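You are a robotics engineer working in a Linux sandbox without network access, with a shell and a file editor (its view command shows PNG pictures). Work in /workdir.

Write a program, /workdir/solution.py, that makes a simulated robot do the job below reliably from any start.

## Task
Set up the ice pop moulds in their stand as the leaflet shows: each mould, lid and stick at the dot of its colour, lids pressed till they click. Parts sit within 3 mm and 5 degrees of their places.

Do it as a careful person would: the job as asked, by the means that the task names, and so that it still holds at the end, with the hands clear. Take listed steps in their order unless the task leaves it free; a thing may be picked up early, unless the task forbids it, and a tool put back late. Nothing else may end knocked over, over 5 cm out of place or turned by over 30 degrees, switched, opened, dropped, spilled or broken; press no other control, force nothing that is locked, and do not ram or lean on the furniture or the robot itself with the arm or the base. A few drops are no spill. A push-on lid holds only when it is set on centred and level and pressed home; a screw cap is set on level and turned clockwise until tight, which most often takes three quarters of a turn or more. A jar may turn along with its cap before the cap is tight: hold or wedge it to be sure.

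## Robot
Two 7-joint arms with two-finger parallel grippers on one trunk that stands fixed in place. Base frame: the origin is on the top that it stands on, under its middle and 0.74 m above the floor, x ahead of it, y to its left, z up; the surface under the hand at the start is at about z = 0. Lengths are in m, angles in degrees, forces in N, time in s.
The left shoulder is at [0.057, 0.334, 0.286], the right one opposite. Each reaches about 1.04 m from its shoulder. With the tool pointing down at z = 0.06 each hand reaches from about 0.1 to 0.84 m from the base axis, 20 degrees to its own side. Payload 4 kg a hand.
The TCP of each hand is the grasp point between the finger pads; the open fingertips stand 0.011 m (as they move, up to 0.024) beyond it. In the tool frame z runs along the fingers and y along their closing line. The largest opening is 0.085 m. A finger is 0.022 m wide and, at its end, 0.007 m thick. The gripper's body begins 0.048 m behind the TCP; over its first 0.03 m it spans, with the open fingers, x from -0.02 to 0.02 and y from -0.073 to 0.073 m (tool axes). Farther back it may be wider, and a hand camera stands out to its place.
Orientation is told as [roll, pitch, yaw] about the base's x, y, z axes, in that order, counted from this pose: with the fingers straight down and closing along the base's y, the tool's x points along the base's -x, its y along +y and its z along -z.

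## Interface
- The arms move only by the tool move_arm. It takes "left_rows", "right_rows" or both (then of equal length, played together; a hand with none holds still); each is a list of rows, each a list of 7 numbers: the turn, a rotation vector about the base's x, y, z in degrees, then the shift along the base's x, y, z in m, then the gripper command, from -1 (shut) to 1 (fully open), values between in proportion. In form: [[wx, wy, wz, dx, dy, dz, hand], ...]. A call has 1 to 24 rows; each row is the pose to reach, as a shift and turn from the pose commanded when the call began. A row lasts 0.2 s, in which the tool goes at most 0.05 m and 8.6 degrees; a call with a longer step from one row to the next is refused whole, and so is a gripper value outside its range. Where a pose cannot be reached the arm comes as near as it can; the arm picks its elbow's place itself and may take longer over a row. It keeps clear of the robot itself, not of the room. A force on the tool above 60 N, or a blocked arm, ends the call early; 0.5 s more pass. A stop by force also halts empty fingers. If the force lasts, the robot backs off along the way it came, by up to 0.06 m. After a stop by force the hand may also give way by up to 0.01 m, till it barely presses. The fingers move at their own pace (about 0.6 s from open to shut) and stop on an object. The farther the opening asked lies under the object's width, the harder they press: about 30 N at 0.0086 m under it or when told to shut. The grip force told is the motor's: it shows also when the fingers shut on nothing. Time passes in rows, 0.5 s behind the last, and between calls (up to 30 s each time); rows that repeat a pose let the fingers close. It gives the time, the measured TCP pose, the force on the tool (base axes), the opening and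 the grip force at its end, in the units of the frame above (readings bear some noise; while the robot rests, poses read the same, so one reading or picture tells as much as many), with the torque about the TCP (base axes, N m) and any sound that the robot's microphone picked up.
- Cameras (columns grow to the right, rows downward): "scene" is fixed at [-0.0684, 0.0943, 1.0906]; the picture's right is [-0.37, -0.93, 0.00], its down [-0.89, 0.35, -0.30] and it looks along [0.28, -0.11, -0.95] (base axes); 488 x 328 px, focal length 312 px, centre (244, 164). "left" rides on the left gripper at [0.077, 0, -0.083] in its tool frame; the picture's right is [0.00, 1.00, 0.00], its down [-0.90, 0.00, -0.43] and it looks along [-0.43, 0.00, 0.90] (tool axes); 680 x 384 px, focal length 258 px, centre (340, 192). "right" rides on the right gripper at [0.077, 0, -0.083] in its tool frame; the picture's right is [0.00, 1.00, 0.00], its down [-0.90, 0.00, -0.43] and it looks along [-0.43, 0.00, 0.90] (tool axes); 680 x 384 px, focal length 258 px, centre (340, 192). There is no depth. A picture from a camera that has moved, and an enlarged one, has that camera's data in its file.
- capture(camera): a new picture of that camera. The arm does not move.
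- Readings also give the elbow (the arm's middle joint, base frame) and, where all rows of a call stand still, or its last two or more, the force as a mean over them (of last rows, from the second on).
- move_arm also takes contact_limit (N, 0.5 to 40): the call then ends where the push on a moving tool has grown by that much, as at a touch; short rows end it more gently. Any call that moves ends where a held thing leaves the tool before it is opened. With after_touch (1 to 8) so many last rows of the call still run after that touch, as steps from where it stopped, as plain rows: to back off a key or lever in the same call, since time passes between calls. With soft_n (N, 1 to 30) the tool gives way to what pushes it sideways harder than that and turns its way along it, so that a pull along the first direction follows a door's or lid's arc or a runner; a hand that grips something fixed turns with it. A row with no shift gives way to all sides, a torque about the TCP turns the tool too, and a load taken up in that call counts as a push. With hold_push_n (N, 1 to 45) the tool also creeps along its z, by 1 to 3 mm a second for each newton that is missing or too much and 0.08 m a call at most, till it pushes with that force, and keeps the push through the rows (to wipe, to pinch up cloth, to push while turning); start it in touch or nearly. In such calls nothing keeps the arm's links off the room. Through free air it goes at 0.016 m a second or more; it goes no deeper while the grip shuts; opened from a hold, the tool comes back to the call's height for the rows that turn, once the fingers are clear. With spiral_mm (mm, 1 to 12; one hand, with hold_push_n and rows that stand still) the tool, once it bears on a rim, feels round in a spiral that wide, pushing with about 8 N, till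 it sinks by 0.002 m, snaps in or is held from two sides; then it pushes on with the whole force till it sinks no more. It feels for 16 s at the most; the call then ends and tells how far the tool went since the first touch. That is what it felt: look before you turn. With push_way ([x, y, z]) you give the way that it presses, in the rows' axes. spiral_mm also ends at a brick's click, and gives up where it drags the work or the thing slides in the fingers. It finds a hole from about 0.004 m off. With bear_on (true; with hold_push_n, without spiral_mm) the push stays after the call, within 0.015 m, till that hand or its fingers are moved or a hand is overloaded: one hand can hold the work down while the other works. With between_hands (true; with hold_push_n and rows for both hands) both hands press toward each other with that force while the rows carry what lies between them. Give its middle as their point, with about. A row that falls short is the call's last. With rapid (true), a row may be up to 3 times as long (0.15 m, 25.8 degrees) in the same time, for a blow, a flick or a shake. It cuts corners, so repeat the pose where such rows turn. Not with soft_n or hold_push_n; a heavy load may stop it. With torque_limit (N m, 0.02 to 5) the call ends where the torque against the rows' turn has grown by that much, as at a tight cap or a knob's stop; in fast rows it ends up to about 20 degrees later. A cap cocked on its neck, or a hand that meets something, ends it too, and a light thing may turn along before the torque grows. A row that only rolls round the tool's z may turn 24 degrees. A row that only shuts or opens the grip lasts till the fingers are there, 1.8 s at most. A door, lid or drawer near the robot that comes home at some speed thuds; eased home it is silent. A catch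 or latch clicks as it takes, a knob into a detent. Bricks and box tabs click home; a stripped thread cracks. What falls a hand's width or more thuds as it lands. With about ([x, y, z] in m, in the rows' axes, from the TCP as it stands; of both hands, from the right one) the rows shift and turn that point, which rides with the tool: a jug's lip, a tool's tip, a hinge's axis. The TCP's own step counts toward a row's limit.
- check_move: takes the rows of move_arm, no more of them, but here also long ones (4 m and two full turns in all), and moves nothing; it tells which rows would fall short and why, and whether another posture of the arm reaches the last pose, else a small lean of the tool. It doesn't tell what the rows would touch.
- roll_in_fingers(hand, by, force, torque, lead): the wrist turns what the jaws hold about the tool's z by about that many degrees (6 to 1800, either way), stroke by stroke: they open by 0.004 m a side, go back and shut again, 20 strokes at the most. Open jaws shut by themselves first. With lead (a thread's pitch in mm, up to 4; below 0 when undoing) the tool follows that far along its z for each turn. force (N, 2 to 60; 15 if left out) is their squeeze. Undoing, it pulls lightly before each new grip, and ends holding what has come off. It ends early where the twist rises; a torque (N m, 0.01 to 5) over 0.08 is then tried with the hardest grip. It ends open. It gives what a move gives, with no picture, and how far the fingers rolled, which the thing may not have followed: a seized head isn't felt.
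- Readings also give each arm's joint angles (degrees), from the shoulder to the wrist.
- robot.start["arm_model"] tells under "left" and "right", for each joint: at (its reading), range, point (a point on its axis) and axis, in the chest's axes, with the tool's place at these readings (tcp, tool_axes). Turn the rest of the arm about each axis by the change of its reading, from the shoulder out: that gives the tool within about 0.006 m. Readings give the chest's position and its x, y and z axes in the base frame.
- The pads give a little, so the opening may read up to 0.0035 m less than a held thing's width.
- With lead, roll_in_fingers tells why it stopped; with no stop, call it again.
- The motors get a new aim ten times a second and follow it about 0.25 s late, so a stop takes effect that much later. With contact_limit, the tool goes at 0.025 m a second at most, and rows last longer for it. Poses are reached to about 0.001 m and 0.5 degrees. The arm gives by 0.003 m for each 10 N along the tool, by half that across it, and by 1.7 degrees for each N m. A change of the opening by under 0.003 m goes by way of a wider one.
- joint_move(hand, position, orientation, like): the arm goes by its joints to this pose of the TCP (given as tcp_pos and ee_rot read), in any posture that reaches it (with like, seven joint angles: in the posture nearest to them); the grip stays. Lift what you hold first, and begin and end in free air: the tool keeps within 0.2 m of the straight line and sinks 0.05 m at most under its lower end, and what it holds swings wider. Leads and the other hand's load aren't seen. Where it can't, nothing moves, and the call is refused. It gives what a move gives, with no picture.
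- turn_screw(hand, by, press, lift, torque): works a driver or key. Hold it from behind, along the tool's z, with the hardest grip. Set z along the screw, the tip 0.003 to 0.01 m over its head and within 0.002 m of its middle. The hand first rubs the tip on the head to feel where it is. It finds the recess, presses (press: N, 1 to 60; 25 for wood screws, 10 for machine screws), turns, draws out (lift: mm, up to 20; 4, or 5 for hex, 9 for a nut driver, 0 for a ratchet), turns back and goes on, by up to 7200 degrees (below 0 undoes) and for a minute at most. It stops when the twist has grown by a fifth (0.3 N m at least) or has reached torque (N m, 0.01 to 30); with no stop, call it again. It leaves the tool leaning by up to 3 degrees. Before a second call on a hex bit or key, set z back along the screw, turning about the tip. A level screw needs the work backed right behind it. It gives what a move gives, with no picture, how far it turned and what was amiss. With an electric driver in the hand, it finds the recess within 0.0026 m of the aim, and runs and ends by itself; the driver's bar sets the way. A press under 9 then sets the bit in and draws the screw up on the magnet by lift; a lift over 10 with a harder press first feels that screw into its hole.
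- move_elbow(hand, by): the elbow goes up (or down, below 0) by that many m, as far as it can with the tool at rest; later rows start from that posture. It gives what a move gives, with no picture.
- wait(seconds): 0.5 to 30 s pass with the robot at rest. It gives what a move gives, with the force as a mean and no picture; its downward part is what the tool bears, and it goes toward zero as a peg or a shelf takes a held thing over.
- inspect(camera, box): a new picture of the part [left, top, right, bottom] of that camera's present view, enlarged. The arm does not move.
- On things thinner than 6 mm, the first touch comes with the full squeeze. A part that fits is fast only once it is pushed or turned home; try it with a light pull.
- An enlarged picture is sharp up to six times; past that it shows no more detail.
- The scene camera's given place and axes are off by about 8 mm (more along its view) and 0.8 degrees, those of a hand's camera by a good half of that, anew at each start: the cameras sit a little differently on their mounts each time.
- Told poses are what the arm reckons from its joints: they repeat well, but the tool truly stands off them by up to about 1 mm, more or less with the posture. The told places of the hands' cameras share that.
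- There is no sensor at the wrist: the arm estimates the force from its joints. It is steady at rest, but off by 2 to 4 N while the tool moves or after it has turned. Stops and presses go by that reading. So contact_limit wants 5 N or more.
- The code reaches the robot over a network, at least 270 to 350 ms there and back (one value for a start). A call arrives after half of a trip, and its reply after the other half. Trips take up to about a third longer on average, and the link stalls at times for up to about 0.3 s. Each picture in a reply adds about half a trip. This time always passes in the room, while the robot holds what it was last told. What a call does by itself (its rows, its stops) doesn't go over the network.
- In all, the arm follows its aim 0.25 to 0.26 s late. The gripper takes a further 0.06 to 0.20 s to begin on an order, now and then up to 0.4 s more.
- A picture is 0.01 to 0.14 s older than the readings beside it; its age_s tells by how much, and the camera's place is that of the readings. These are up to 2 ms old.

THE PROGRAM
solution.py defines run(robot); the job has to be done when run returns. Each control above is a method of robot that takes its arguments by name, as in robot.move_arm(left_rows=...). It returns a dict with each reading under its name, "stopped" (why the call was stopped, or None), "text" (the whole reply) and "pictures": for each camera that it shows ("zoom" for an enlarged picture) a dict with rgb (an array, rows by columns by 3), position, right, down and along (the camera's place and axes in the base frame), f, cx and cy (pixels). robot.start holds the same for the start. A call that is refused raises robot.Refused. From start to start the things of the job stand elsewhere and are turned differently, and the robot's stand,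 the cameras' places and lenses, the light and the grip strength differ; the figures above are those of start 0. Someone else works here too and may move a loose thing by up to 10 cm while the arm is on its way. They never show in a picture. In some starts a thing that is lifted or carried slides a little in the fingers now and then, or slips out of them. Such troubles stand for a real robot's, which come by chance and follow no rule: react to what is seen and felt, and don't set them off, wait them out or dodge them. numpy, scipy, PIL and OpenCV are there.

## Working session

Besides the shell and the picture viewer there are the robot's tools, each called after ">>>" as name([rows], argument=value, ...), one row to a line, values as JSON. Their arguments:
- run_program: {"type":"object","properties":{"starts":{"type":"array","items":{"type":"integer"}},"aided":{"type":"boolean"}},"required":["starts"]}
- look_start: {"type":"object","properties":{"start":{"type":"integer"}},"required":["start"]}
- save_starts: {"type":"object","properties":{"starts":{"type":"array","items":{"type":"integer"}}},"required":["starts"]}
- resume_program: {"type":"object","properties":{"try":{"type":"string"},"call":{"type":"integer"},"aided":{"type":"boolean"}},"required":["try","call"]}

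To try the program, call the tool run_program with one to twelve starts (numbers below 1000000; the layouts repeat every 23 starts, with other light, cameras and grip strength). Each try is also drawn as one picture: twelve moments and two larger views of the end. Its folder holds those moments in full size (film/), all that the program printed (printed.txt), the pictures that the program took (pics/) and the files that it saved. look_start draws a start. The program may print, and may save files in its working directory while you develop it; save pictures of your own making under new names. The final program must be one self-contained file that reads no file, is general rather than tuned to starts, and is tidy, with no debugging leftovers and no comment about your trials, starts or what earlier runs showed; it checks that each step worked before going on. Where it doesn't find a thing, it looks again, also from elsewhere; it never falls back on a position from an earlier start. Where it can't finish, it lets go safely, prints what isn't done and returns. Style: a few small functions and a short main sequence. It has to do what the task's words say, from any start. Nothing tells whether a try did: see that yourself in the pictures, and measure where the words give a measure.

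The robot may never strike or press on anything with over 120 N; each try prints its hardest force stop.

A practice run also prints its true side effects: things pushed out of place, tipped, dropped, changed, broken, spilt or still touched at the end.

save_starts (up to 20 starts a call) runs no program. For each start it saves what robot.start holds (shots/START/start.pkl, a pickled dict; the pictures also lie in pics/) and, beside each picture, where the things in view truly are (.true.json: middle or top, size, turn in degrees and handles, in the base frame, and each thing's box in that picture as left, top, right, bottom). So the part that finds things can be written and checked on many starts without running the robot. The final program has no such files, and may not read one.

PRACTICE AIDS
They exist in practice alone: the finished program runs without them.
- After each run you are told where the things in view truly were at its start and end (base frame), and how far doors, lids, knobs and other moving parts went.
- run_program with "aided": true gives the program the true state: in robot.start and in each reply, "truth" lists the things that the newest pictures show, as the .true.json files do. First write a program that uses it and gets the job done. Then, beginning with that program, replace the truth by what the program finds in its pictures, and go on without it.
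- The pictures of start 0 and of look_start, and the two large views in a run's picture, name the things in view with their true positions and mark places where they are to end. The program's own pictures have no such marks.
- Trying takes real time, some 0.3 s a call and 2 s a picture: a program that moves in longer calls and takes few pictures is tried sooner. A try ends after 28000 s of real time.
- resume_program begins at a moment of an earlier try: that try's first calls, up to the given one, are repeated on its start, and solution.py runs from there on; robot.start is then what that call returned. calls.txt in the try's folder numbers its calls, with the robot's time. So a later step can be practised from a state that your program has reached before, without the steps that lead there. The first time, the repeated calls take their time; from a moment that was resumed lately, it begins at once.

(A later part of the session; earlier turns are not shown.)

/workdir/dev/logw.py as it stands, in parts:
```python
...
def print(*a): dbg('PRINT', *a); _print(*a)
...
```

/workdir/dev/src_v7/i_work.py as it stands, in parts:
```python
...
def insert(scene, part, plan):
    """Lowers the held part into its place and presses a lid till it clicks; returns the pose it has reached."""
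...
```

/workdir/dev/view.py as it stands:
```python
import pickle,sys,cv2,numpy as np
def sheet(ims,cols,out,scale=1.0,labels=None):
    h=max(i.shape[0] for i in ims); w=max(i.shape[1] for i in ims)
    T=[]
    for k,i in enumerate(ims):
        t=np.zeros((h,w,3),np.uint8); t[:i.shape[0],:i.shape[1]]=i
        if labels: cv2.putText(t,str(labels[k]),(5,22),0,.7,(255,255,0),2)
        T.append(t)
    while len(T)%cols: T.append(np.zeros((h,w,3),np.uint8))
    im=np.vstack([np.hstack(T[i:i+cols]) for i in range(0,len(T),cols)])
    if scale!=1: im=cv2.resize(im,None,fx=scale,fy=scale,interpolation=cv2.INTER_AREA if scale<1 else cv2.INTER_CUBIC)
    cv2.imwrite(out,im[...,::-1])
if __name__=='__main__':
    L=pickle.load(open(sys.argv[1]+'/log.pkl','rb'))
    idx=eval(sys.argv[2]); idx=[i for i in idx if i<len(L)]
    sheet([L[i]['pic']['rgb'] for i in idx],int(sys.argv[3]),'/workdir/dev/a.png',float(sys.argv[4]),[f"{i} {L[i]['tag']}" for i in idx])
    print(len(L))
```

>>> run_program(starts=[251,257,258,259,260,261,262,263,264,265,266,267])

```text
start 251: the program ran to its end; ended at 891 s after 458 calls; force stops 0; side effects: none; picture: runs/028_start251/film.png
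truly, at the start (base frame, m): mould stand middle [0.28, -0.142, 0.043], turned -84.0 degrees; slotted plate middle [0.39, -0.13, 0.005], turned -90.0 degrees; red mould middle [0.307, 0.091, 0.042], turned 27.0 degrees; red stick middle [0.45, -0.516, 0.06], turned -80.0 degrees; orange mould middle [0.142, 0.024, 0.042], turned -61.0 degrees; orange stick middle [0.438, -0.443, 0.06], turned -80.0 degrees; yellow mould middle [0.366, 0.263, 0.042], turned 25.0 degrees; yellow stick middle [0.456, -0.549, 0.06], turned -80.0 degrees; green mould middle [0.143, 0.126, 0.042], turned -166.0 degrees; green stick middle [0.425, -0.37, 0.06], turned -80.0 degrees; blue mould middle [0.228, 0.125, 0.042], turned 136.0 degrees; blue stick middle [0.444, -0.479, 0.06], turned -80.0 degrees; purple mould middle [0.075, 0.209, 0.042], turned -111.0 degrees; purple stick middle [0.432, -0.406, 0.06], turned -80.0 degrees; orange lid middle [0.355, -0.54, 0.011], turned -65.0 degrees; purple lid middle [0.347, -0.378, 0.011], turned -81.0 degrees
truly, at the end (base frame, m): mould stand middle [0.28, -0.142, 0.043], turned -84.0 degrees; slotted plate middle [0.283, -0.141, 0.079], turned -84.0 degrees; red mould middle [0.272, -0.027, 0.053], turned 95.0 degrees; red stick middle [0.272, -0.027, 0.092], turned -85.0 degrees; orange mould middle [0.276, -0.073, 0.053], turned -84.0 degrees; orange stick middle [0.277, -0.073, 0.092], turned -84.0 degrees; yellow mould middle [0.28, -0.118, 0.053], turned 96.0 degrees; yellow stick middle [0.281, -0.117, 0.092], turned -85.0 degrees; green mould middle [0.286, -0.164, 0.053], turned -84.0 degrees; green stick middle [0.287, -0.164, 0.092], turned -84.0 degrees; blue mould middle [0.289, -0.21, 0.053], turned 96.0 degrees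; blue stick middle [0.29, -0.211, 0.092], turned -84.0 degrees; purple mould middle [0.294, -0.255, 0.053], turned 96.0 degrees; purple stick middle [0.294, -0.255, 0.092], turned -84.0 degrees; red lid middle [0.272, -0.027, 0.1], turned -85.0 degrees; orange lid middle [0.276, -0.073, 0.1], turned 96.0 degrees
All parts are in place.

start 257: the program ran to its end; ended at 897 s after 502 calls; force stops 0; side effects: none; picture: runs/028_start257/film.png
truly, at the start (base frame, m): mould stand middle [0.228, -0.066, 0.043], turned -92.0 degrees; slotted plate middle [0.39, -0.08, 0.005], turned -90.0 degrees; red mould middle [0.383, 0.119, 0.042], turned 61.0 degrees; red stick middle [0.455, -0.462, 0.06], turned -99.0 degrees; orange mould middle [0.111, 0.056, 0.042], turned 160.0 degrees; orange stick middle [0.466, -0.389, 0.06], turned -99.0 degrees; yellow mould middle [0.361, 0.271, 0.042], turned -41.0 degrees; yellow stick middle [0.45, -0.496, 0.06], turned -99.0 degrees; green mould middle [0.08, 0.199, 0.042], turned -132.0 degrees; green stick middle [0.478, -0.315, 0.06], turned -99.0 degrees; blue mould middle [0.26, 0.156, 0.042], turned -45.0 degrees; blue stick middle [0.461, -0.425, 0.06], turned -99.0 degrees; purple mould middle [0.243, 0.319, 0.042], turned -60.0 degrees; purple stick middle [0.472, -0.352, 0.06], turned -99.0 degrees; red lid middle [0.28, -0.302, 0.011], turned -27.0 degrees; orange lid middle [0.384, -0.521, 0.011], turned 4.0 degrees
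truly, at the end (base frame, m): mould stand middle [0.228, -0.066, 0.043], turned -92.0 degrees; slotted plate middle [0.232, -0.066, 0.079], turned -92.0 degrees; yellow mould middle [0.232, -0.043, 0.053], turned -92.0 degrees; green mould middle [0.231, -0.09, 0.053], turned 88.0 degrees; green stick middle [0.231, -0.089, 0.092], turned -92.0 degrees; blue mould middle [0.229, -0.136, 0.053], turned -92.0 degrees; blue stick middle [0.229, -0.135, 0.092], turned -92.0 degrees; purple mould middle [0.229, -0.181, 0.053], turned -92.0 degrees; purple stick middle [0.228, -0.181, 0.092], turned -91.0 degrees; yellow lid middle [0.232, -0.043, 0.1], turned 88.0 degrees; green lid middle [0.231, -0.09, 0.1], turned -92.0 degrees; blue lid middle [0.229, -0.136, 0.1], turned -92.0 degrees; purple lid middle [0.229, -0.181, 0.1], turned 88.0 degrees
purple lid: it is not between the fingers
All parts are in place.

start 258: the program ran to its end; ended at 839 s after 455 calls; force stops 0; side effects: none; picture: runs/028_start258/film.png
truly, at the start (base frame, m): mould stand middle [0.195, -0.043, 0.043], turned 107.0 degrees; slotted plate middle [0.372, 0.039, 0.005], turned -84.0 degrees; red mould middle [0.235, 0.173, 0.042], turned -158.0 degrees; red stick middle [0.427, -0.391, 0.06], turned -88.0 degrees; orange mould middle [0.104, 0.195, 0.042], turned -149.0 degrees; orange stick middle [0.424, -0.317, 0.06], turned -88.0 degrees; yellow mould middle [0.456, 0.24, 0.042], turned 162.0 degrees; yellow stick middle [0.429, -0.425, 0.06], turned -88.0 degrees; green mould middle [0.195, 0.26, 0.042], turned 116.0 degrees; green stick middle [0.422, -0.243, 0.06], turned -88.0 degrees; blue mould middle [0.302, 0.261, 0.042], turned 160.0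 degrees; blue stick middle [0.426, -0.354, 0.06], turned -88.0 degrees; purple mould middle [0.255, 0.362, 0.042], turned -53.0 degrees; purple stick middle [0.423, -0.28, 0.06], turned -88.0 degrees; orange lid middle [0.27, -0.441, 0.011], turned -86.0 degrees; yellow lid middle [0.216, -0.282, 0.011], turned -119.0 degrees
truly, at the end (base frame, m): mould stand middle [0.195, -0.043, 0.043], turned 107.0 degrees; slotted plate middle [0.191, -0.045, 0.079], turned -73.0 degrees; red mould middle [0.225, -0.154, 0.053], turned -72.0 degrees; red stick middle [0.225, -0.154, 0.092], turned -73.0 degrees; orange mould middle [0.212, -0.11, 0.053], turned 107.0 degrees; orange stick middle [0.213, -0.11, 0.092], turned -73.0 degrees; yellow mould middle [0.198, -0.067, 0.053], turned 108.0 degrees; yellow stick middle [0.198, -0.067, 0.092], turned -73.0 degrees; green mould middle [0.184, -0.023, 0.053], turned 107.0 degrees; green stick middle [0.185, -0.023, 0.092], turned -72.0 degrees; blue mould middle [0.17, 0.02, 0.053], turned 107.0 degrees; blue stick middle [0.169, 0.02, 0.092], turned -73.0 degrees; purple mould middle [0.156, 0.064, 0.053], turned -72.0 degrees; purple stick middle [0.156, 0.064, 0.092], turned -73.0 degrees; red lid middle [0.225, -0.154, 0.1], turned 107.0 degrees; orange lid middle [0.212, -0.11, 0.1], turned -73.0 degrees
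All parts are in place.

start 259: the program ran to its end; ended at 912 s after 495 calls; force stops 0; side effects: none; picture: runs/028_start259/film.png
truly, at the start (base frame, m): mould stand middle [0.28, -0.122, 0.043], turned -89.0 degrees; slotted plate middle [0.38, -0.128, 0.005], turned -89.0 degrees; red mould middle [0.409, 0.162, 0.042], turned 69.0 degrees; red stick middle [0.426, -0.491, 0.06], turned -88.0 degrees; orange mould middle [0.186, 0.041, 0.042], turned 179.0 degrees; orange stick middle [0.424, -0.417, 0.06], turned -88.0 degrees; yellow mould middle [0.362, 0.26, 0.042], turned 110.0 degrees; yellow stick middle [0.427, -0.525, 0.06], turned -88.0 degrees; green mould middle [0.247, 0.137, 0.042], turned 169.0 degrees; green stick middle [0.423, -0.343, 0.06], turned -88.0 degrees; blue mould middle [0.412, 0.08, 0.042], turned -77.0 degrees; blue stick middle [0.425, -0.454, 0.06], turned -88.0 degrees; purple mould middle [0.177, 0.261, 0.042], turned 18.0 degrees; purple stick middle [0.423, -0.38, 0.06], turned -88.0 degrees; red lid middle [0.207, -0.387, 0.011], turned 26.0 degrees; orange lid middle [0.238, -0.49, 0.011], turned 154.0 degrees
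truly, at the end (base frame, m): mould stand middle [0.28, -0.122, 0.043], turned -89.0 degrees; slotted plate middle [0.284, -0.123, 0.079], turned -89.0 degrees; red mould middle [0.282, -0.008, 0.053], turned 91.0 degrees; orange mould middle [0.283, -0.053, 0.053], turned 91.0 degrees; orange stick middle [0.284, -0.053, 0.092], turned -89.0 degrees; yellow mould middle [0.283, -0.099, 0.053], turned 91.0 degrees; yellow stick middle [0.283, -0.099, 0.092], turned -90.0 degrees; green mould middle [0.285, -0.146, 0.053], turned 91.0 degrees; green stick middle [0.286, -0.146, 0.092], turned -89.0 degrees; blue mould middle [0.285, -0.192, 0.053], turned -89.0 degrees; blue stick middle [0.285, -0.192, 0.092], turned -90.0 degrees; purple mould middle [0.286, -0.237, 0.053], turned 91.0 degrees; purple stick middle [0.287, -0.237, 0.092], turned -89.0 degrees; red lid middle [0.282, -0.008, 0.1], turned 90.0 degrees; orange lid middle [0.283, -0.053, 0.1], turned -89.0 degrees; yellow lid middle [0.283, -0.099, 0.1], turned -89.0 degrees
purple lid: it is not where it was
All parts are in place.

start 260: the program ran to its end; ended at 868 s after 489 calls; force stops 0; side effects: none; picture: runs/028_start260/film.png
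truly, at the start (base frame, m): mould stand middle [0.272, -0.206, 0.043], turned -93.0 degrees; slotted plate middle [0.395, -0.147, 0.005], turned -91.0 degrees; red mould middle [0.3, 0.009, 0.042], turned 15.0 degrees; red stick middle [0.522, -0.514, 0.06], turned -62.0 degrees; orange mould middle [0.082, -0.076, 0.042], turned -141.0 degrees; orange stick middle [0.487, -0.449, 0.06], turned -62.0 degrees; yellow mould middle [0.273, 0.206, 0.042], turned -18.0 degrees; yellow stick middle [0.538, -0.544, 0.06], turned -62.0 degrees; green mould middle [0.228, 0.127, 0.042], turned -36.0 degrees; green stick middle [0.451, -0.384, 0.06], turned -62.0 degrees; blue mould middle [0.303, 0.093, 0.042], turned 174.0 degrees; blue stick middle [0.504, -0.481, 0.06], turned -62.0 degrees; purple mould middle [0.158, 0.062, 0.042], turned -82.0 degrees; purple stick middle [0.469, -0.416, 0.06], turned -62.0 degrees; red lid middle [0.244, -0.473, 0.011], turned -95.0 degrees; orange lid middle [0.275, -0.567, 0.011], turned 23.0 degrees
truly, at the end (base frame, m): mould stand middle [0.272, -0.206, 0.043], turned -93.0 degrees; slotted plate middle [0.275, -0.205, 0.079], turned -93.0 degrees; red mould middle [0.281, -0.09, 0.053], turned 87.0 degrees; red stick middle [0.281, -0.09, 0.092], turned -93.0 degrees; orange mould middle [0.278, -0.137, 0.053], turned -93.0 degrees; orange stick middle [0.278, -0.137, 0.092], turned -93.0 degrees; yellow mould middle [0.276, -0.182, 0.053], turned -93.0 degrees; yellow stick middle [0.276, -0.182, 0.092], turned -92.0 degrees; green mould middle [0.275, -0.229, 0.053], turned -93.0 degrees; green stick middle [0.275, -0.229, 0.092], turned -93.0 degrees; blue mould middle [0.272, -0.274, 0.053], turned 87.0 degrees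; blue stick middle [0.273, -0.273, 0.092], turned -93.0 degrees; purple mould middle [0.27, -0.321, 0.053], turned -93.0 degrees; purple stick middle [0.27, -0.321, 0.092], turned -93.0 degrees; red lid middle [0.281, -0.09, 0.1], turned -93.0 degrees; orange lid middle [0.278, -0.137, 0.1], turned 87.0 degrees
yellow stick: it is not where it was
All parts are in place.

start 261: the program ran to its end; ended at 883 s after 466 calls; force stops 0; side effects: none; picture: runs/028_start261/film.png
truly, at the start (base frame, m): mould stand middle [0.259, -0.129, 0.043], turned -80.0 degrees; slotted plate middle [0.399, -0.108, 0.005], turned -84.0 degrees; red mould middle [0.391, 0.105, 0.042], turned 111.0 degrees; red stick middle [0.435, -0.499, 0.06], turned -91.0 degrees; orange mould middle [0.117, 0.014, 0.042], turned -11.0 degrees; orange stick middle [0.436, -0.425, 0.06], turned -91.0 degrees; yellow mould middle [0.215, 0.307, 0.042], turned 171.0 degrees; yellow stick middle [0.434, -0.533, 0.06], turned -91.0 degrees; green mould middle [0.228, 0.121, 0.042], turned -93.0 degrees; green stick middle [0.436, -0.351, 0.06], turned -91.0 degrees; blue mould middle [0.303, 0.182, 0.042], turned -69.0 degrees; blue stick middle [0.435, -0.462, 0.06], turned -91.0 degrees; purple mould middle [0.212, 0.214, 0.042], turned -166.0 degrees; purple stick middle [0.436, -0.388, 0.06], turned -91.0 degrees; red lid middle [0.218, -0.394, 0.011], turned -62.0 degrees; orange lid middle [0.336, -0.505, 0.011], turned -163.0 degrees
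truly, at the end (base frame, m): mould stand middle [0.259, -0.129, 0.043], turned -80.0 degrees; slotted plate middle [0.262, -0.128, 0.079], turned -80.0 degrees; orange mould middle [0.25, -0.061, 0.053], turned -80.0 degrees; yellow mould middle [0.258, -0.105, 0.053], turned -80.0 degrees; green mould middle [0.267, -0.151, 0.053], turned -80.0 degrees; green stick middle [0.267, -0.151, 0.092], turned -80.0 degrees; blue mould middle [0.274, -0.196, 0.053], turned 100.0 degrees; blue stick middle [0.274, -0.196, 0.092], turned -79.0 degrees; purple mould middle [0.282, -0.242, 0.053], turned -79.0 degrees; purple stick middle [0.282, -0.242, 0.092], turned -80.0 degrees; green lid middle [0.267, -0.151, 0.1], turned 100.0 degrees; blue lid middle [0.274, -0.196, 0.1], turned -80.0 degrees; purple lid middle [0.282, -0.242, 0.1], turned 101.0 degrees
All parts are in place.

start 262: the program ran to its end; ended at 839 s after 455 calls; force stops 0; side effects: none; picture: runs/028_start262/film.png
truly, at the start (base frame, m): mould stand middle [0.261, -0.08, 0.043], turned -90.0 degrees; slotted plate middle [0.402, -0.083, 0.005], turned -91.0 degrees; red mould middle [0.263, 0.157, 0.042], turned 141.0 degrees; red stick middle [0.446, -0.448, 0.06], turned -84.0 degrees; orange mould middle [0.12, 0.053, 0.042], turned -39.0 degrees; orange stick middle [0.438, -0.375, 0.06], turned -84.0 degrees; yellow mould middle [0.276, 0.356, 0.042], turned -113.0 degrees; yellow stick middle [0.45, -0.482, 0.06], turned -84.0 degrees; green mould middle [0.146, 0.182, 0.042], turned 49.0 degrees; green stick middle [0.429, -0.301, 0.06], turned -84.0 degrees; blue mould middle [0.387, 0.276, 0.042], turned -115.0 degrees; blue stick middle [0.442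, -0.411, 0.06], turned -84.0 degrees; purple mould middle [0.193, 0.254, 0.042], turned -110.0 degrees; purple stick middle [0.433, -0.338, 0.06], turned -84.0 degrees; red lid middle [0.236, -0.379, 0.011], turned 42.0 degrees; orange lid middle [0.261, -0.302, 0.011], turned -55.0 degrees
truly, at the end (base frame, m): mould stand middle [0.261, -0.08, 0.043], turned -90.0 degrees; slotted plate middle [0.265, -0.08, 0.079], turned -90.0 degrees; red mould middle [0.265, 0.034, 0.053], turned 90.0 degrees; red stick middle [0.265, 0.034, 0.092], turned -90.0 degrees; orange mould middle [0.264, -0.012, 0.053], turned -90.0 degrees; orange stick middle [0.264, -0.012, 0.092], turned -90.0 degrees; yellow mould middle [0.265, -0.058, 0.053], turned 90.0 degrees; yellow stick middle [0.266, -0.058, 0.092], turned -91.0 degrees; green mould middle [0.264, -0.103, 0.053], turned 90.0 degrees; green stick middle [0.264, -0.103, 0.092], turned -90.0 degrees; blue mould middle [0.266, -0.15, 0.053], turned -90.0 degrees; blue stick middle [0.266, -0.15, 0.092], turned -89.0 degrees; purple mould middle [0.264, -0.196, 0.053], turned -90.0 degrees; purple stick middle [0.264, -0.196, 0.092], turned -90.0 degrees; red lid middle [0.265, 0.034, 0.1], turned 90.0 degrees; orange lid middle [0.264, -0.012, 0.1], turned -90.0 degrees
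All parts are in place.

start 263: the program ran to its end; ended at 835 s after 459 calls; force stops 0; side effects: none; picture: runs/028_start263/film.png
truly, at the start (base frame, m): mould stand middle [0.149, -0.087, 0.043], turned 74.0 degrees; slotted plate middle [0.348, -0.127, 0.005], turned -102.0 degrees; red mould middle [0.38, 0.077, 0.042], turned -74.0 degrees; red stick middle [0.443, -0.492, 0.06], turned -104.0 degrees; orange mould middle [0.303, 0.076, 0.042], turned -92.0 degrees; orange stick middle [0.461, -0.42, 0.06], turned -104.0 degrees; yellow mould middle [0.318, 0.259, 0.042], turned -140.0 degrees; yellow stick middle [0.434, -0.525, 0.06], turned -104.0 degrees; green mould middle [0.112, 0.189, 0.042], turned -9.0 degrees; green stick middle [0.479, -0.349, 0.06], turned -104.0 degrees; blue mould middle [0.259, 0.151, 0.042], turned -62.0 degrees; blue stick middle [0.452, -0.456, 0.06], turned -104.0 degrees; purple mould middle [0.197, 0.277, 0.042], turned -129.0 degrees; purple stick middle [0.47, -0.385, 0.06], turned -104.0 degrees; red lid middle [0.181, -0.407, 0.011], turned -165.0 degrees; orange lid middle [0.416, -0.589, 0.011], turned 73.0 degrees
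truly, at the end (base frame, m): mould stand middle [0.149, -0.087, 0.043], turned 74.0 degrees; slotted plate middle [0.146, -0.086, 0.079], turned -106.0 degrees; red mould middle [0.115, -0.197, 0.053], turned 75.0 degrees; orange mould middle [0.127, -0.153, 0.053], turned -106.0 degrees; yellow mould middle [0.139, -0.108, 0.053], turned 74.0 degrees; yellow stick middle [0.139, -0.108, 0.092], turned -106.0 degrees; green mould middle [0.151, -0.064, 0.053], turned 75.0 degrees; blue mould middle [0.164, -0.02, 0.053], turned -106.0 degrees; blue stick middle [0.164, -0.019, 0.092], turned -106.0 degrees; purple mould middle [0.177, 0.024, 0.053], turned -105.0 degrees; purple stick middle [0.177, 0.024, 0.092], turned -106.0 degrees; red lid middle [0.115, -0.197, 0.1], turned -105.0 degrees; orange lid middle [0.127, -0.153, 0.1], turned -106.0 degrees; yellow lid middle [0.139, -0.108, 0.1], turned 74.0 degrees; green lid middle [0.151, -0.064, 0.1], turned -105.0 degrees; blue lid middle [0.164, -0.02, 0.1], turned 74.0 degrees
All parts are in place.

start 264: the program ran to its end; ended at 847 s after 471 calls; force stops 0; side effects: none; picture: runs/028_start264/film.png
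truly, at the start (base frame, m): mould stand middle [0.266, -0.081, 0.043], turned -98.0 degrees; slotted plate middle [0.401, -0.082, 0.005], turned -90.0 degrees; red mould middle [0.353, 0.131, 0.042], turned 98.0 degrees; red stick middle [0.424, -0.426, 0.06], turned -89.0 degrees; orange mould middle [0.145, 0.027, 0.042], turned 90.0 degrees; orange stick middle [0.422, -0.352, 0.06], turned -89.0 degrees; yellow mould middle [0.382, 0.316, 0.042], turned -57.0 degrees; yellow stick middle [0.425, -0.46, 0.06], turned -89.0 degrees; green mould middle [0.231, 0.22, 0.042], turned 68.0 degrees; green stick middle [0.421, -0.278, 0.06], turned -89.0 degrees; blue mould middle [0.359, 0.231, 0.042], turned -80.0 degrees; blue stick middle [0.423, -0.389, 0.06], turned -89.0 degrees; purple mould middle [0.188, 0.295, 0.042], turned 120.0 degrees; purple stick middle [0.421, -0.315, 0.06], turned -89.0 degrees; red lid middle [0.243, -0.459, 0.011], turned -22.0 degrees; orange lid middle [0.23, -0.546, 0.011], turned -52.0 degrees
truly, at the end (base frame, m): mould stand middle [0.266, -0.081, 0.043], turned -98.0 degrees; slotted plate middle [0.27, -0.082, 0.079], turned -98.0 degrees; red mould middle [0.286, 0.032, 0.053], turned 82.0 degrees; red stick middle [0.287, 0.032, 0.092], turned -98.0 degrees; orange mould middle [0.279, -0.014, 0.053], turned 82.0 degrees; orange stick middle [0.279, -0.013, 0.092], turned -99.0 degrees; yellow mould middle [0.273, -0.059, 0.053], turned -98.0 degrees; yellow stick middle [0.274, -0.059, 0.092], turned -98.0 degrees; green mould middle [0.267, -0.104, 0.053], turned 82.0 degrees; green stick middle [0.267, -0.103, 0.092], turned -99.0 degrees; blue mould middle [0.261, -0.15, 0.053], turned -98.0 degrees; blue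 stick middle [0.261, -0.15, 0.092], turned -98.0 degrees; purple mould middle [0.254, -0.196, 0.053], turned -98.0 degrees; purple stick middle [0.255, -0.196, 0.092], turned -98.0 degrees; red lid middle [0.286, 0.032, 0.1], turned 82.0 degrees; orange lid middle [0.279, -0.014, 0.1], turned -98.0 degrees
All parts are in place.

start 265: the program ran to its end; ended at 900 s after 477 calls; force stops 0; side effects: none; picture: runs/028_start265/film.png
truly, at the start (base frame, m): mould stand middle [0.208, -0.03, 0.043], turned 103.0 degrees; slotted plate middle [0.359, -0.022, 0.005], turned 85.0 degrees; red mould middle [0.336, 0.226, 0.042], turned 70.0 degrees; red stick middle [0.507, -0.348, 0.06], turned -89.0 degrees; orange mould middle [0.147, 0.194, 0.042], turned -53.0 degrees; orange stick middle [0.506, -0.274, 0.06], turned -89.0 degrees; yellow mould middle [0.301, 0.294, 0.042], turned 7.0 degrees; yellow stick middle [0.507, -0.383, 0.06], turned -89.0 degrees; green stick middle [0.505, -0.2, 0.06], turned -89.0 degrees; blue mould middle [0.399, 0.208, 0.042], turned -6.0 degrees; blue stick middle [0.506, -0.311, 0.06], turned -89.0 degrees; purple mould middle [0.238, 0.417, 0.042], turned -52.0 degrees; purple stick middle [0.505, -0.237, 0.06], turned -89.0 degrees; red lid middle [0.245, -0.343, 0.011], turned 90.0 degrees; orange lid middle [0.378, -0.387, 0.011], turned -163.0 degrees; green lid middle [0.387, -0.299, 0.011], turned -79.0 degrees
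truly, at the end (base frame, m): mould stand middle [0.208, -0.03, 0.043], turned 103.0 degrees; slotted plate middle [0.204, -0.032, 0.079], turned 103.0 degrees; red mould middle [0.231, -0.143, 0.053], turned 103.0 degrees; red stick middle [0.231, -0.143, 0.092], turned -76.0 degrees; orange mould middle [0.22, -0.099, 0.053], turned 103.0 degrees; yellow mould middle [0.21, -0.054, 0.053], turned 103.0 degrees; green mould middle [0.199, -0.009, 0.053], turned -77.0 degrees; blue mould middle [0.188, 0.036, 0.053], turned -77.0 degrees; blue stick middle [0.188, 0.036, 0.092], turned -77.0 degrees; purple mould middle [0.177, 0.08, 0.053], turned -77.0 degrees; purple stick middle [0.177, 0.08, 0.092], turned -77.0 degrees; red lid middle [0.231, -0.143, 0.1], turned 103.0 degrees; orange lid middle [0.22, -0.099, 0.1], turned -77.0 degrees; yellow lid middle [0.21, -0.054, 0.1], turned 103.0 degrees; blue lid middle [0.188, 0.036, 0.1], turned 103.0 degrees; purple lid middle [0.177, 0.08, 0.1], turned -77.0 degrees
orange lid: it is not where it was
All parts are in place.

start 266: the program ran to its end; ended at 1032 s after 554 calls; force stops 0; side effects: none; picture: runs/028_start266/film.png
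truly, at the start (base frame, m): mould stand middle [0.237, 0.065, 0.043], turned -92.0 degrees; slotted plate middle [0.389, 0.088, 0.005], turned -96.0 degrees; red mould middle [0.354, 0.307, 0.042], turned 50.0 degrees; red stick middle [0.426, -0.323, 0.06], turned -95.0 degrees; orange mould middle [0.204, 0.28, 0.042], turned -108.0 degrees; orange stick middle [0.432, -0.249, 0.06], turned -95.0 degrees; yellow mould middle [0.291, 0.506, 0.042], turned -9.0 degrees; yellow stick middle [0.424, -0.357, 0.06], turned -95.0 degrees; green mould middle [0.172, 0.4, 0.042], turned -98.0 degrees; green stick middle [0.438, -0.176, 0.06], turned -95.0 degrees; blue mould middle [0.382, 0.415, 0.042], turned 68.0 degrees; blue stick middle [0.429, -0.286, 0.06], turned -95.0 degrees; purple mould middle [0.229, 0.465, 0.042], turned -96.0 degrees; purple stick middle [0.435, -0.212, 0.06], turned -95.0 degrees; red lid middle [0.238, -0.219, 0.011], turned 91.0 degrees; orange lid middle [0.266, -0.287, 0.011], turned 123.0 degrees
truly, at the end (base frame, m): mould stand middle [0.237, 0.065, 0.043], turned -92.0 degrees; slotted plate middle [0.24, 0.064, 0.079], turned -92.0 degrees; red mould middle [0.244, 0.18, 0.053], turned -91.0 degrees; orange mould middle [0.242, 0.134, 0.053], turned -91.0 degrees; yellow mould middle [0.24, 0.088, 0.053], turned -92.0 degrees; green mould middle [0.239, 0.042, 0.053], turned 89.0 degrees; blue mould middle [0.238, -0.005, 0.053], turned -92.0 degrees; blue stick middle [0.238, -0.005, 0.092], turned -91.0 degrees; purple mould middle [0.236, -0.05, 0.053], turned 88.0 degrees; purple stick middle [0.237, -0.051, 0.092], turned -91.0 degrees; red lid middle [0.244, 0.18, 0.1], turned 89.0 degrees; orange lid middle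 [0.242, 0.134, 0.1], turned -91.0 degrees; yellow lid middle [0.24, 0.088, 0.1], turned -92.0 degrees; green lid middle [0.239, 0.042, 0.1], turned -92.0 degrees; blue lid middle [0.238, -0.005, 0.1], turned -91.0 degrees; purple lid middle [0.236, -0.05, 0.1], turned -91.0 degrees
plate: it doesn't show clearly in the fingers
plate: it is not where it was
All parts are in place.

start 267: the program ran to its end; ended at 880 s after 488 calls; force stops 0; side effects: none; picture: runs/028_start267/film.png
truly, at the start (base frame, m): mould stand middle [0.284, -0.02, 0.043], turned -86.0 degrees; slotted plate middle [0.404, -0.046, 0.005], turned -89.0 degrees; red mould middle [0.373, 0.195, 0.042], turned -80.0 degrees; red stick middle [0.436, -0.424, 0.06], turned -98.0 degrees; orange mould middle [0.112, 0.126, 0.042], turned 116.0 degrees; orange stick middle [0.446, -0.35, 0.06], turned -98.0 degrees; yellow mould middle [0.348, 0.36, 0.042], turned -63.0 degrees; yellow stick middle [0.431, -0.458, 0.06], turned -98.0 degrees; green mould middle [0.231, 0.214, 0.042], turned -22.0 degrees; green stick middle [0.456, -0.277, 0.06], turned -98.0 degrees; blue mould middle [0.292, 0.274, 0.042], turned 166.0 degrees; blue stick middle [0.441, -0.387, 0.06], turned -98.0 degrees; purple mould middle [0.14, 0.268, 0.042], turned -172.0 degrees; purple stick middle [0.451, -0.314, 0.06], turned -98.0 degrees; red lid middle [0.16, -0.212, 0.011], turned 166.0 degrees; yellow lid middle [0.085, -0.19, 0.011], turned 21.0 degrees
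truly, at the end (base frame, m): mould stand middle [0.284, -0.02, 0.043], turned -86.0 degrees; slotted plate middle [0.289, -0.02, 0.079], turned -86.0 degrees; red mould middle [0.282, 0.094, 0.053], turned -86.0 degrees; orange mould middle [0.285, 0.049, 0.053], turned 93.0 degrees; orange stick middle [0.284, 0.049, 0.092], turned -86.0 degrees; yellow mould middle [0.288, 0.003, 0.053], turned -86.0 degrees; yellow stick middle [0.288, 0.003, 0.092], turned -87.0 degrees; blue mould middle [0.292, -0.089, 0.053], turned 93.0 degrees; blue stick middle [0.293, -0.089, 0.092], turned -87.0 degrees; purple mould middle [0.296, -0.135, 0.053], turned -87.0 degrees; purple stick middle [0.297, -0.135, 0.092], turned -86.0 degrees; red lid middle [0.282, 0.094, 0.1], turned 94.0 degrees; orange lid middle [0.285, 0.049, 0.1], turned 94.0 degrees; yellow lid middle [0.288, 0.003, 0.1], turned -86.0 degrees; green lid middle [0.29, -0.044, 0.1], turned 93.0 degrees; blue lid middle [0.292, -0.089, 0.1], turned -87.0 degrees
plate: it is not where it was
All parts are in place.
```

```bash
cd /workdir/runs; ls 028_start257 028_start257/film; ls 028_start257/pics | tail -4; cd /workdir; cat src/[a-y]_*.py | cmp - solution.py && echo "solution.py = src"; python3 - <<'E'
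import cv2,glob,numpy as np,json
ims=[]
for d in sorted(glob.glob('/workdir/runs/028_*')):
    f=cv2.imread(d+'/film.png'); h=f.shape[0]
    fr=sorted(glob.glob(d+'/film/*'))
    im=cv2.imread([x for x in fr if x.endswith(('.png','.jpg'))][-1])
    if not ims: print(fr[-3:],im.shape)
E
```

```text
028_start257:
calls.txt
film
film.png
pics
printed.txt
solution.py

028_start257/film:
00_0s.png
01_45s.png
02_69s.png
03_123s.png
04_174s.png
05_217s.png
06_301s.png
07_378s.png
08_521s.png
09_722s.png
10_802s.png
11_897s.png
547_zoom.json
547_zoom.png
552_zoom.json
552_zoom.png
solution.py = src
['/workdir/runs/028_start251/film/09_656s.png', '/workdir/runs/028_start251/film/10_770s.png', '/workdir/runs/028_start251/film/11_891s.png'] (400, 640, 3)
['/workdir/runs/028_start257/film/09_722s.png', '/workdir/runs/028_start257/film/10_802s.png', '/workdir/runs/028_start257/film/11_897s.png'] (400, 640, 3)
['/workdir/runs/028_start258/film/09_609s.png', '/workdir/runs/028_start258/film/10_795s.png', '/workdir/runs/028_start258/film/11_839s.png'] (400, 640, 3)
['/workdir/runs/028_start259/film/09_674s.png', '/workdir/runs/028_start259/film/10_789s.png', '/workdir/runs/028_start259/film/11_912s.png'] (400, 640, 3)
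['/workdir/runs/028_start260/film/09_603s.png', '/workdir/runs/028_start260/film/10_787s.png', '/workdir/runs/028_start260/film/11_868s.png'] (400, 640, 3)
['/workdir/runs/028_start261/film/09_677s.png', '/workdir/runs/028_start261/film/10_794s.png', '/workdir/runs/028_start261/film/11_883s.png'] (400, 640, 3)
['/workdir/runs/028_start262/film/09_548s.png', '/workdir/runs/028_start262/film/10_757s.png', '/workdir/runs/028_start262/film/11_839s.png'] (400, 640, 3)
['/workdir/runs/028_start263/film/09_605s.png', '/workdir/runs/028_start263/film/10_785s.png', '/workdir/runs/028_start263/film/11_835s.png'] (400, 640, 3)
['/workdir/runs/028_start264/film/09_612s.png', '/workdir/runs/028_start264/film/10_797s.png', '/workdir/runs/028_start264/film/11_847s.png'] (400, 640, 3)
['/workdir/runs/028_start265/film/09_672s.png', '/workdir/runs/028_start265/film/10_788s.png', '/workdir/runs/028_start265/film/11_900s.png'] (400, 640, 3)
['/workdir/runs/028_start266/film/09_792s.png', '/workdir/runs/028_start266/film/10_929s.png', '/workdir/runs/028_start266/film/11_1032s.png'] (400, 640, 3)
['/workdir/runs/028_start267/film/09_679s.png', '/workdir/runs/028_start267/film/10_793s.png', '/workdir/runs/028_start267/film/11_880s.png'] (400, 640, 3)
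```

```bash
cd /workdir/dev; python3 - <<'E'
import cv2,glob,numpy as np
from view import sheet
ims=[];ims2=[];names=[]
for d in sorted(glob.glob('/workdir/runs/028_*')):
    im=cv2.imread(sorted(glob.glob(d+'/film/*.png'))[-1])
    hsv=cv2.cvtColor(im,cv2.COLOR_BGR2HSV)
    m=((hsv[...,1]>150)&(hsv[...,2]>120)&((hsv[...,0]<95)|(hsv[...,0]>125))).astype(np.float32)
    m[:150]=0
    y,x=np.unravel_index(cv2.blur(m,(70,50)).argmax(),m.shape)
    ims.append(cv2.resize(cv2.getRectSubPix(im,(200,140),(float(x),float(y))),None,fx=2.2,fy=2.2,interpolation=cv2.INTER_CUBIC)[...,::-1].copy())
    names.append(d[-3:])
    wide=sorted([f for f in glob.glob(d+'/pics/*.png') if 'zoom' not in f],key=lambda f:int(f.split('/')[-1].split('_')[0]))[-1]
    ims2.append(cv2.imread(wide)[...,::-1].copy())
sheet(ims,4,'/workdir/dev/a.png',1.0,names); sheet(ims2,3,'/workdir/dev/b.png',0.8,names)
E
```

```text
(no output)
```

View /workdir/dev/a.png

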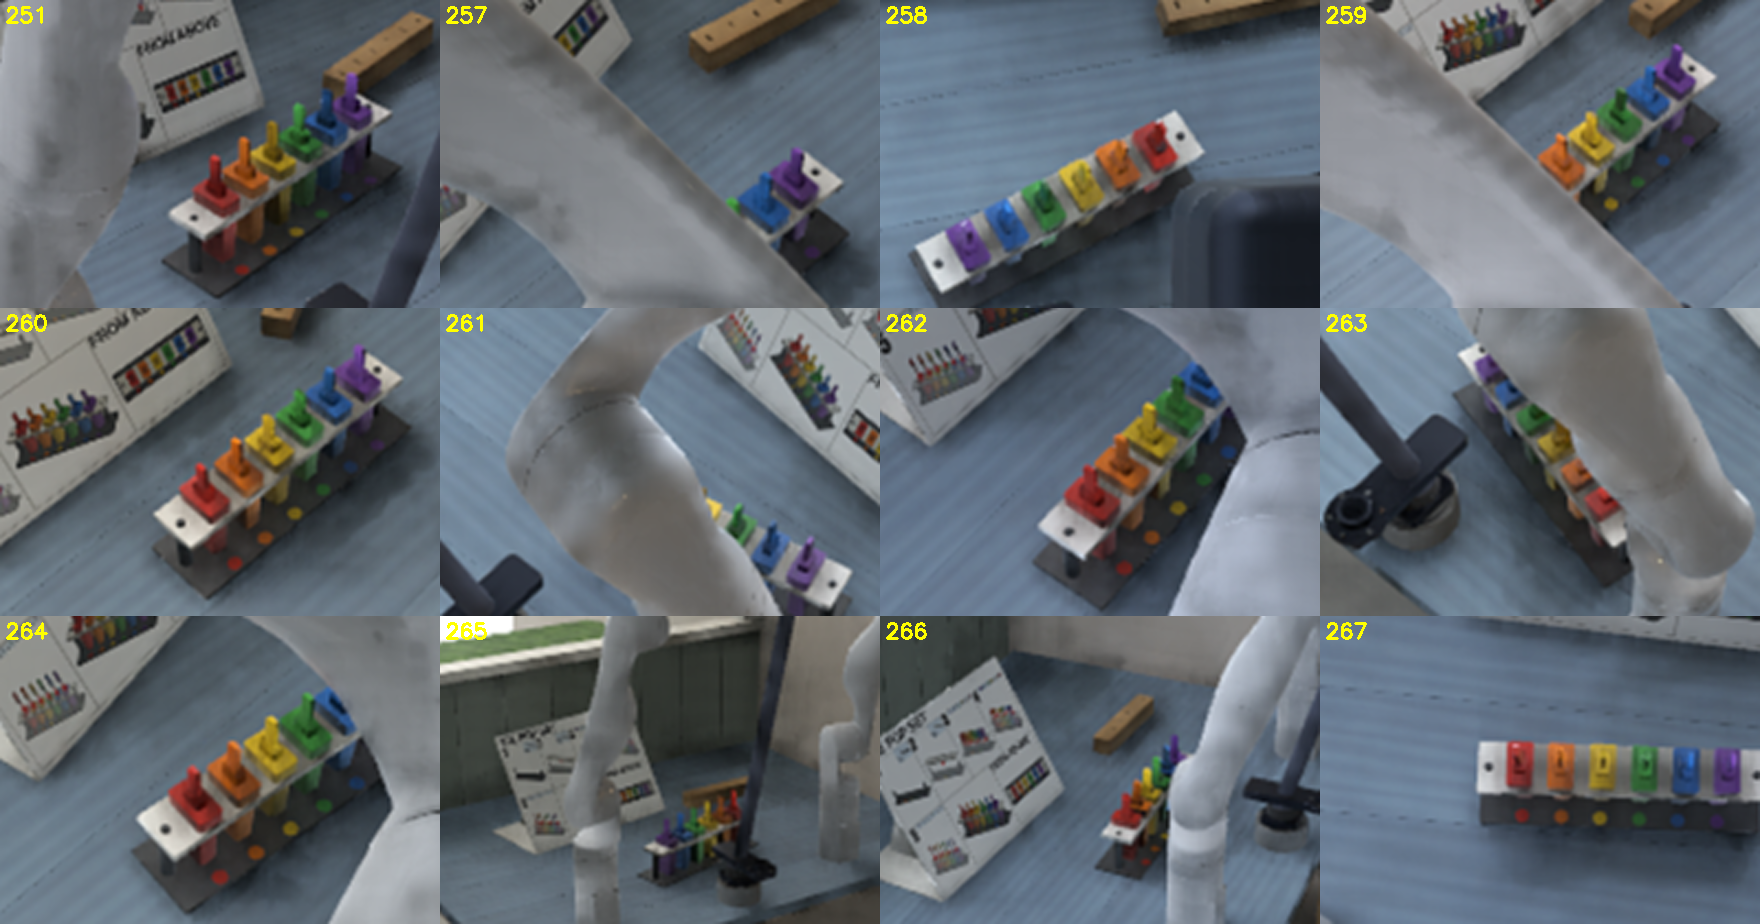

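View /workdir/dev/b.png

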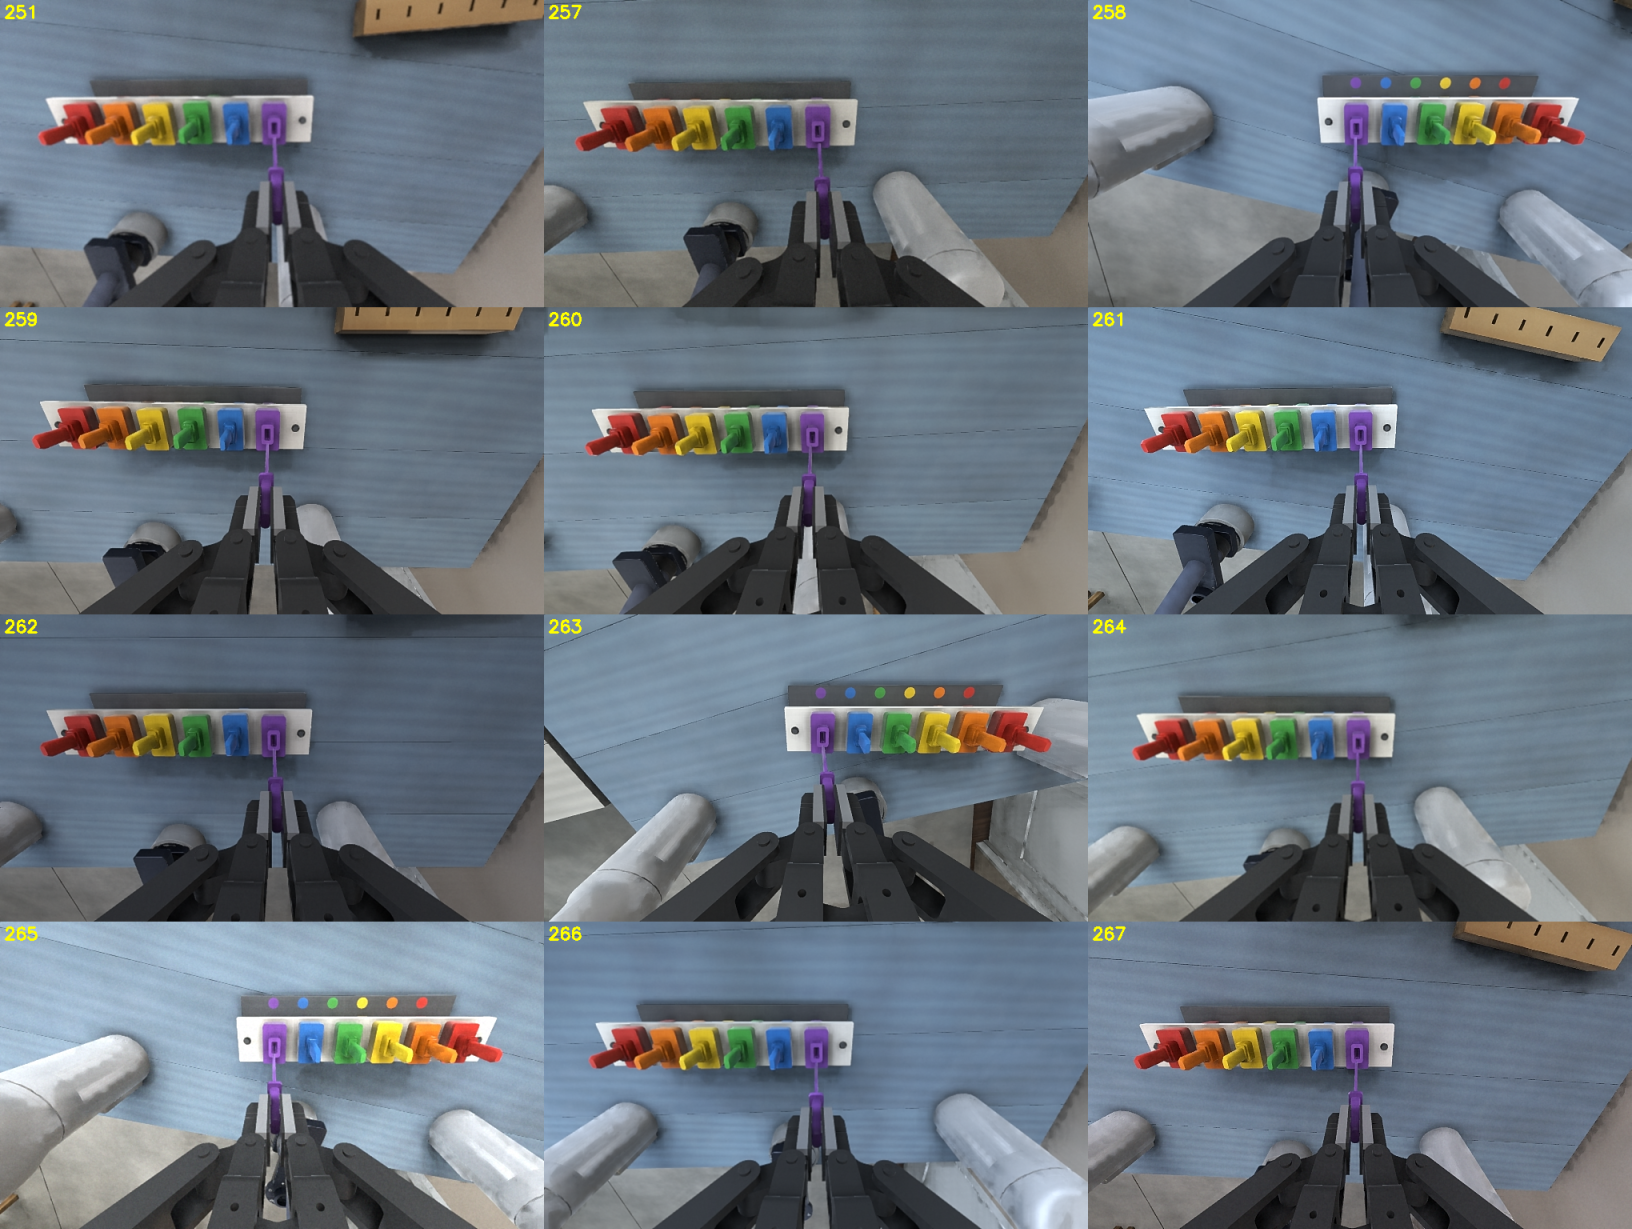

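```bash
cd /workdir/runs; for r in 267 266; do echo $r; ls 028_start$r/pics | grep png | sort -n | sed -n 12,36p | tr '\n' ' '; echo; done; sed -n 34,48p 028_start267/calls.txt | tr '\n' ';'; echo; sed -n 34,75p 028_start266/calls.txt | tr '\n' ';'; cat 028_start267/printed.txt; python3 - <<'E'
import sys; sys.path.insert(0,'/workdir/dev')
import cv2,glob
from view import sheet
ims=[];names=[]
for r,a,b in ((267,13,19),(266,13,22)):
    fs=sorted(glob.glob(f'/workdir/runs/028_start{r}/pics/*.png'),key=lambda f:int(f.split('/')[-1].split('_')[0]))[a-1:b-1]
    for f in fs: ims.append(cv2.resize(cv2.imread(f),(680,384))[...,::-1].copy()); names.append(f'{r} '+f.split('/')[-1][:3])
sheet(ims,3,'/workdir/dev/a.png',0.8,names)
E
```

```text
267
047_right.png 048_zoom.png 054_zoom.png 057_zoom.png 064_right.png 068_right.png 072_right.png 076_right.png 081_zoom.png 084_zoom.png 088_zoom.png 091_zoom.png 100_zoom.png 102_zoom.png 110_left.png 115_left.png 120_zoom.png 122_zoom.png 126_zoom.png 131_zoom.png 133_zoom.png 141_left.png 142_zoom.png 144_zoom.png 148_zoom.png 
266
047_right.png 048_zoom.png 057_zoom.png 060_zoom.png 068_left.png 073_left.png 077_zoom.png 083_left.png 087_left.png 092_zoom.png 097_zoom.png 105_left.png 109_left.png 113_left.png 117_left.png 125_zoom.png 132_right.png 136_right.png 139_right.png 143_right.png 150_zoom.png 153_zoom.png 156_zoom.png 160_zoom.png 165_zoom.png 
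34 99.8 s inspect;35 121.3 s move_arm;36 123.6 s joint_move;37 125.8 s joint_move;38 127.4 s move_arm;39 127.7 s inspect;40 130.9 s move_arm;41 131.2 s inspect;42 132.8 s move_arm;43 134.4 s move_arm;44 135.9 s move_arm;45 138.1 s joint_move;46 140.1 s joint_move;47 140.5 s capture;48 144.6 s joint_move;
34 98.3 s inspect;35 121.6 s joint_move;36 124.2 s joint_move;37 125.5 s move_arm;38 128.2 s joint_move;39 130.7 s joint_move;40 132.1 s move_arm;41 132.4 s inspect;42 135.8 s move_arm;43 136.1 s inspect;44 138.5 s move_arm;45 140.2 s move_arm;46 141.7 s move_arm;47 143.6 s joint_move;48 145.5 s joint_move;49 146.5 s move_arm;50 146.8 s capture;51 148.6 s joint_move;52 150.2 s joint_move;53 151.4 s move_arm;54 151.7 s capture;55 153.2 s joint_move;56 154.5 s joint_move;57 155.5 s move_arm;58 155.9 s inspect;59 157.5 s move_arm;60 159.0 s joint_move;61 160.4 s joint_move;62 161.4 s move_arm;63 161.7 s capture;64 163.5 s joint_move;65 165.1 s joint_move;66 166.1 s move_arm;67 166.5 s capture;68 168.2 s joint_move;69 169.5 s joint_move;70 170.6 s move_arm;71 170.9 s inspect;72 172.6 s move_arm;73 174.3 s joint_move;74 176.0 s joint_move;75 177.5 s move_arm;plate: it is not where it was
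All parts are in place.
```

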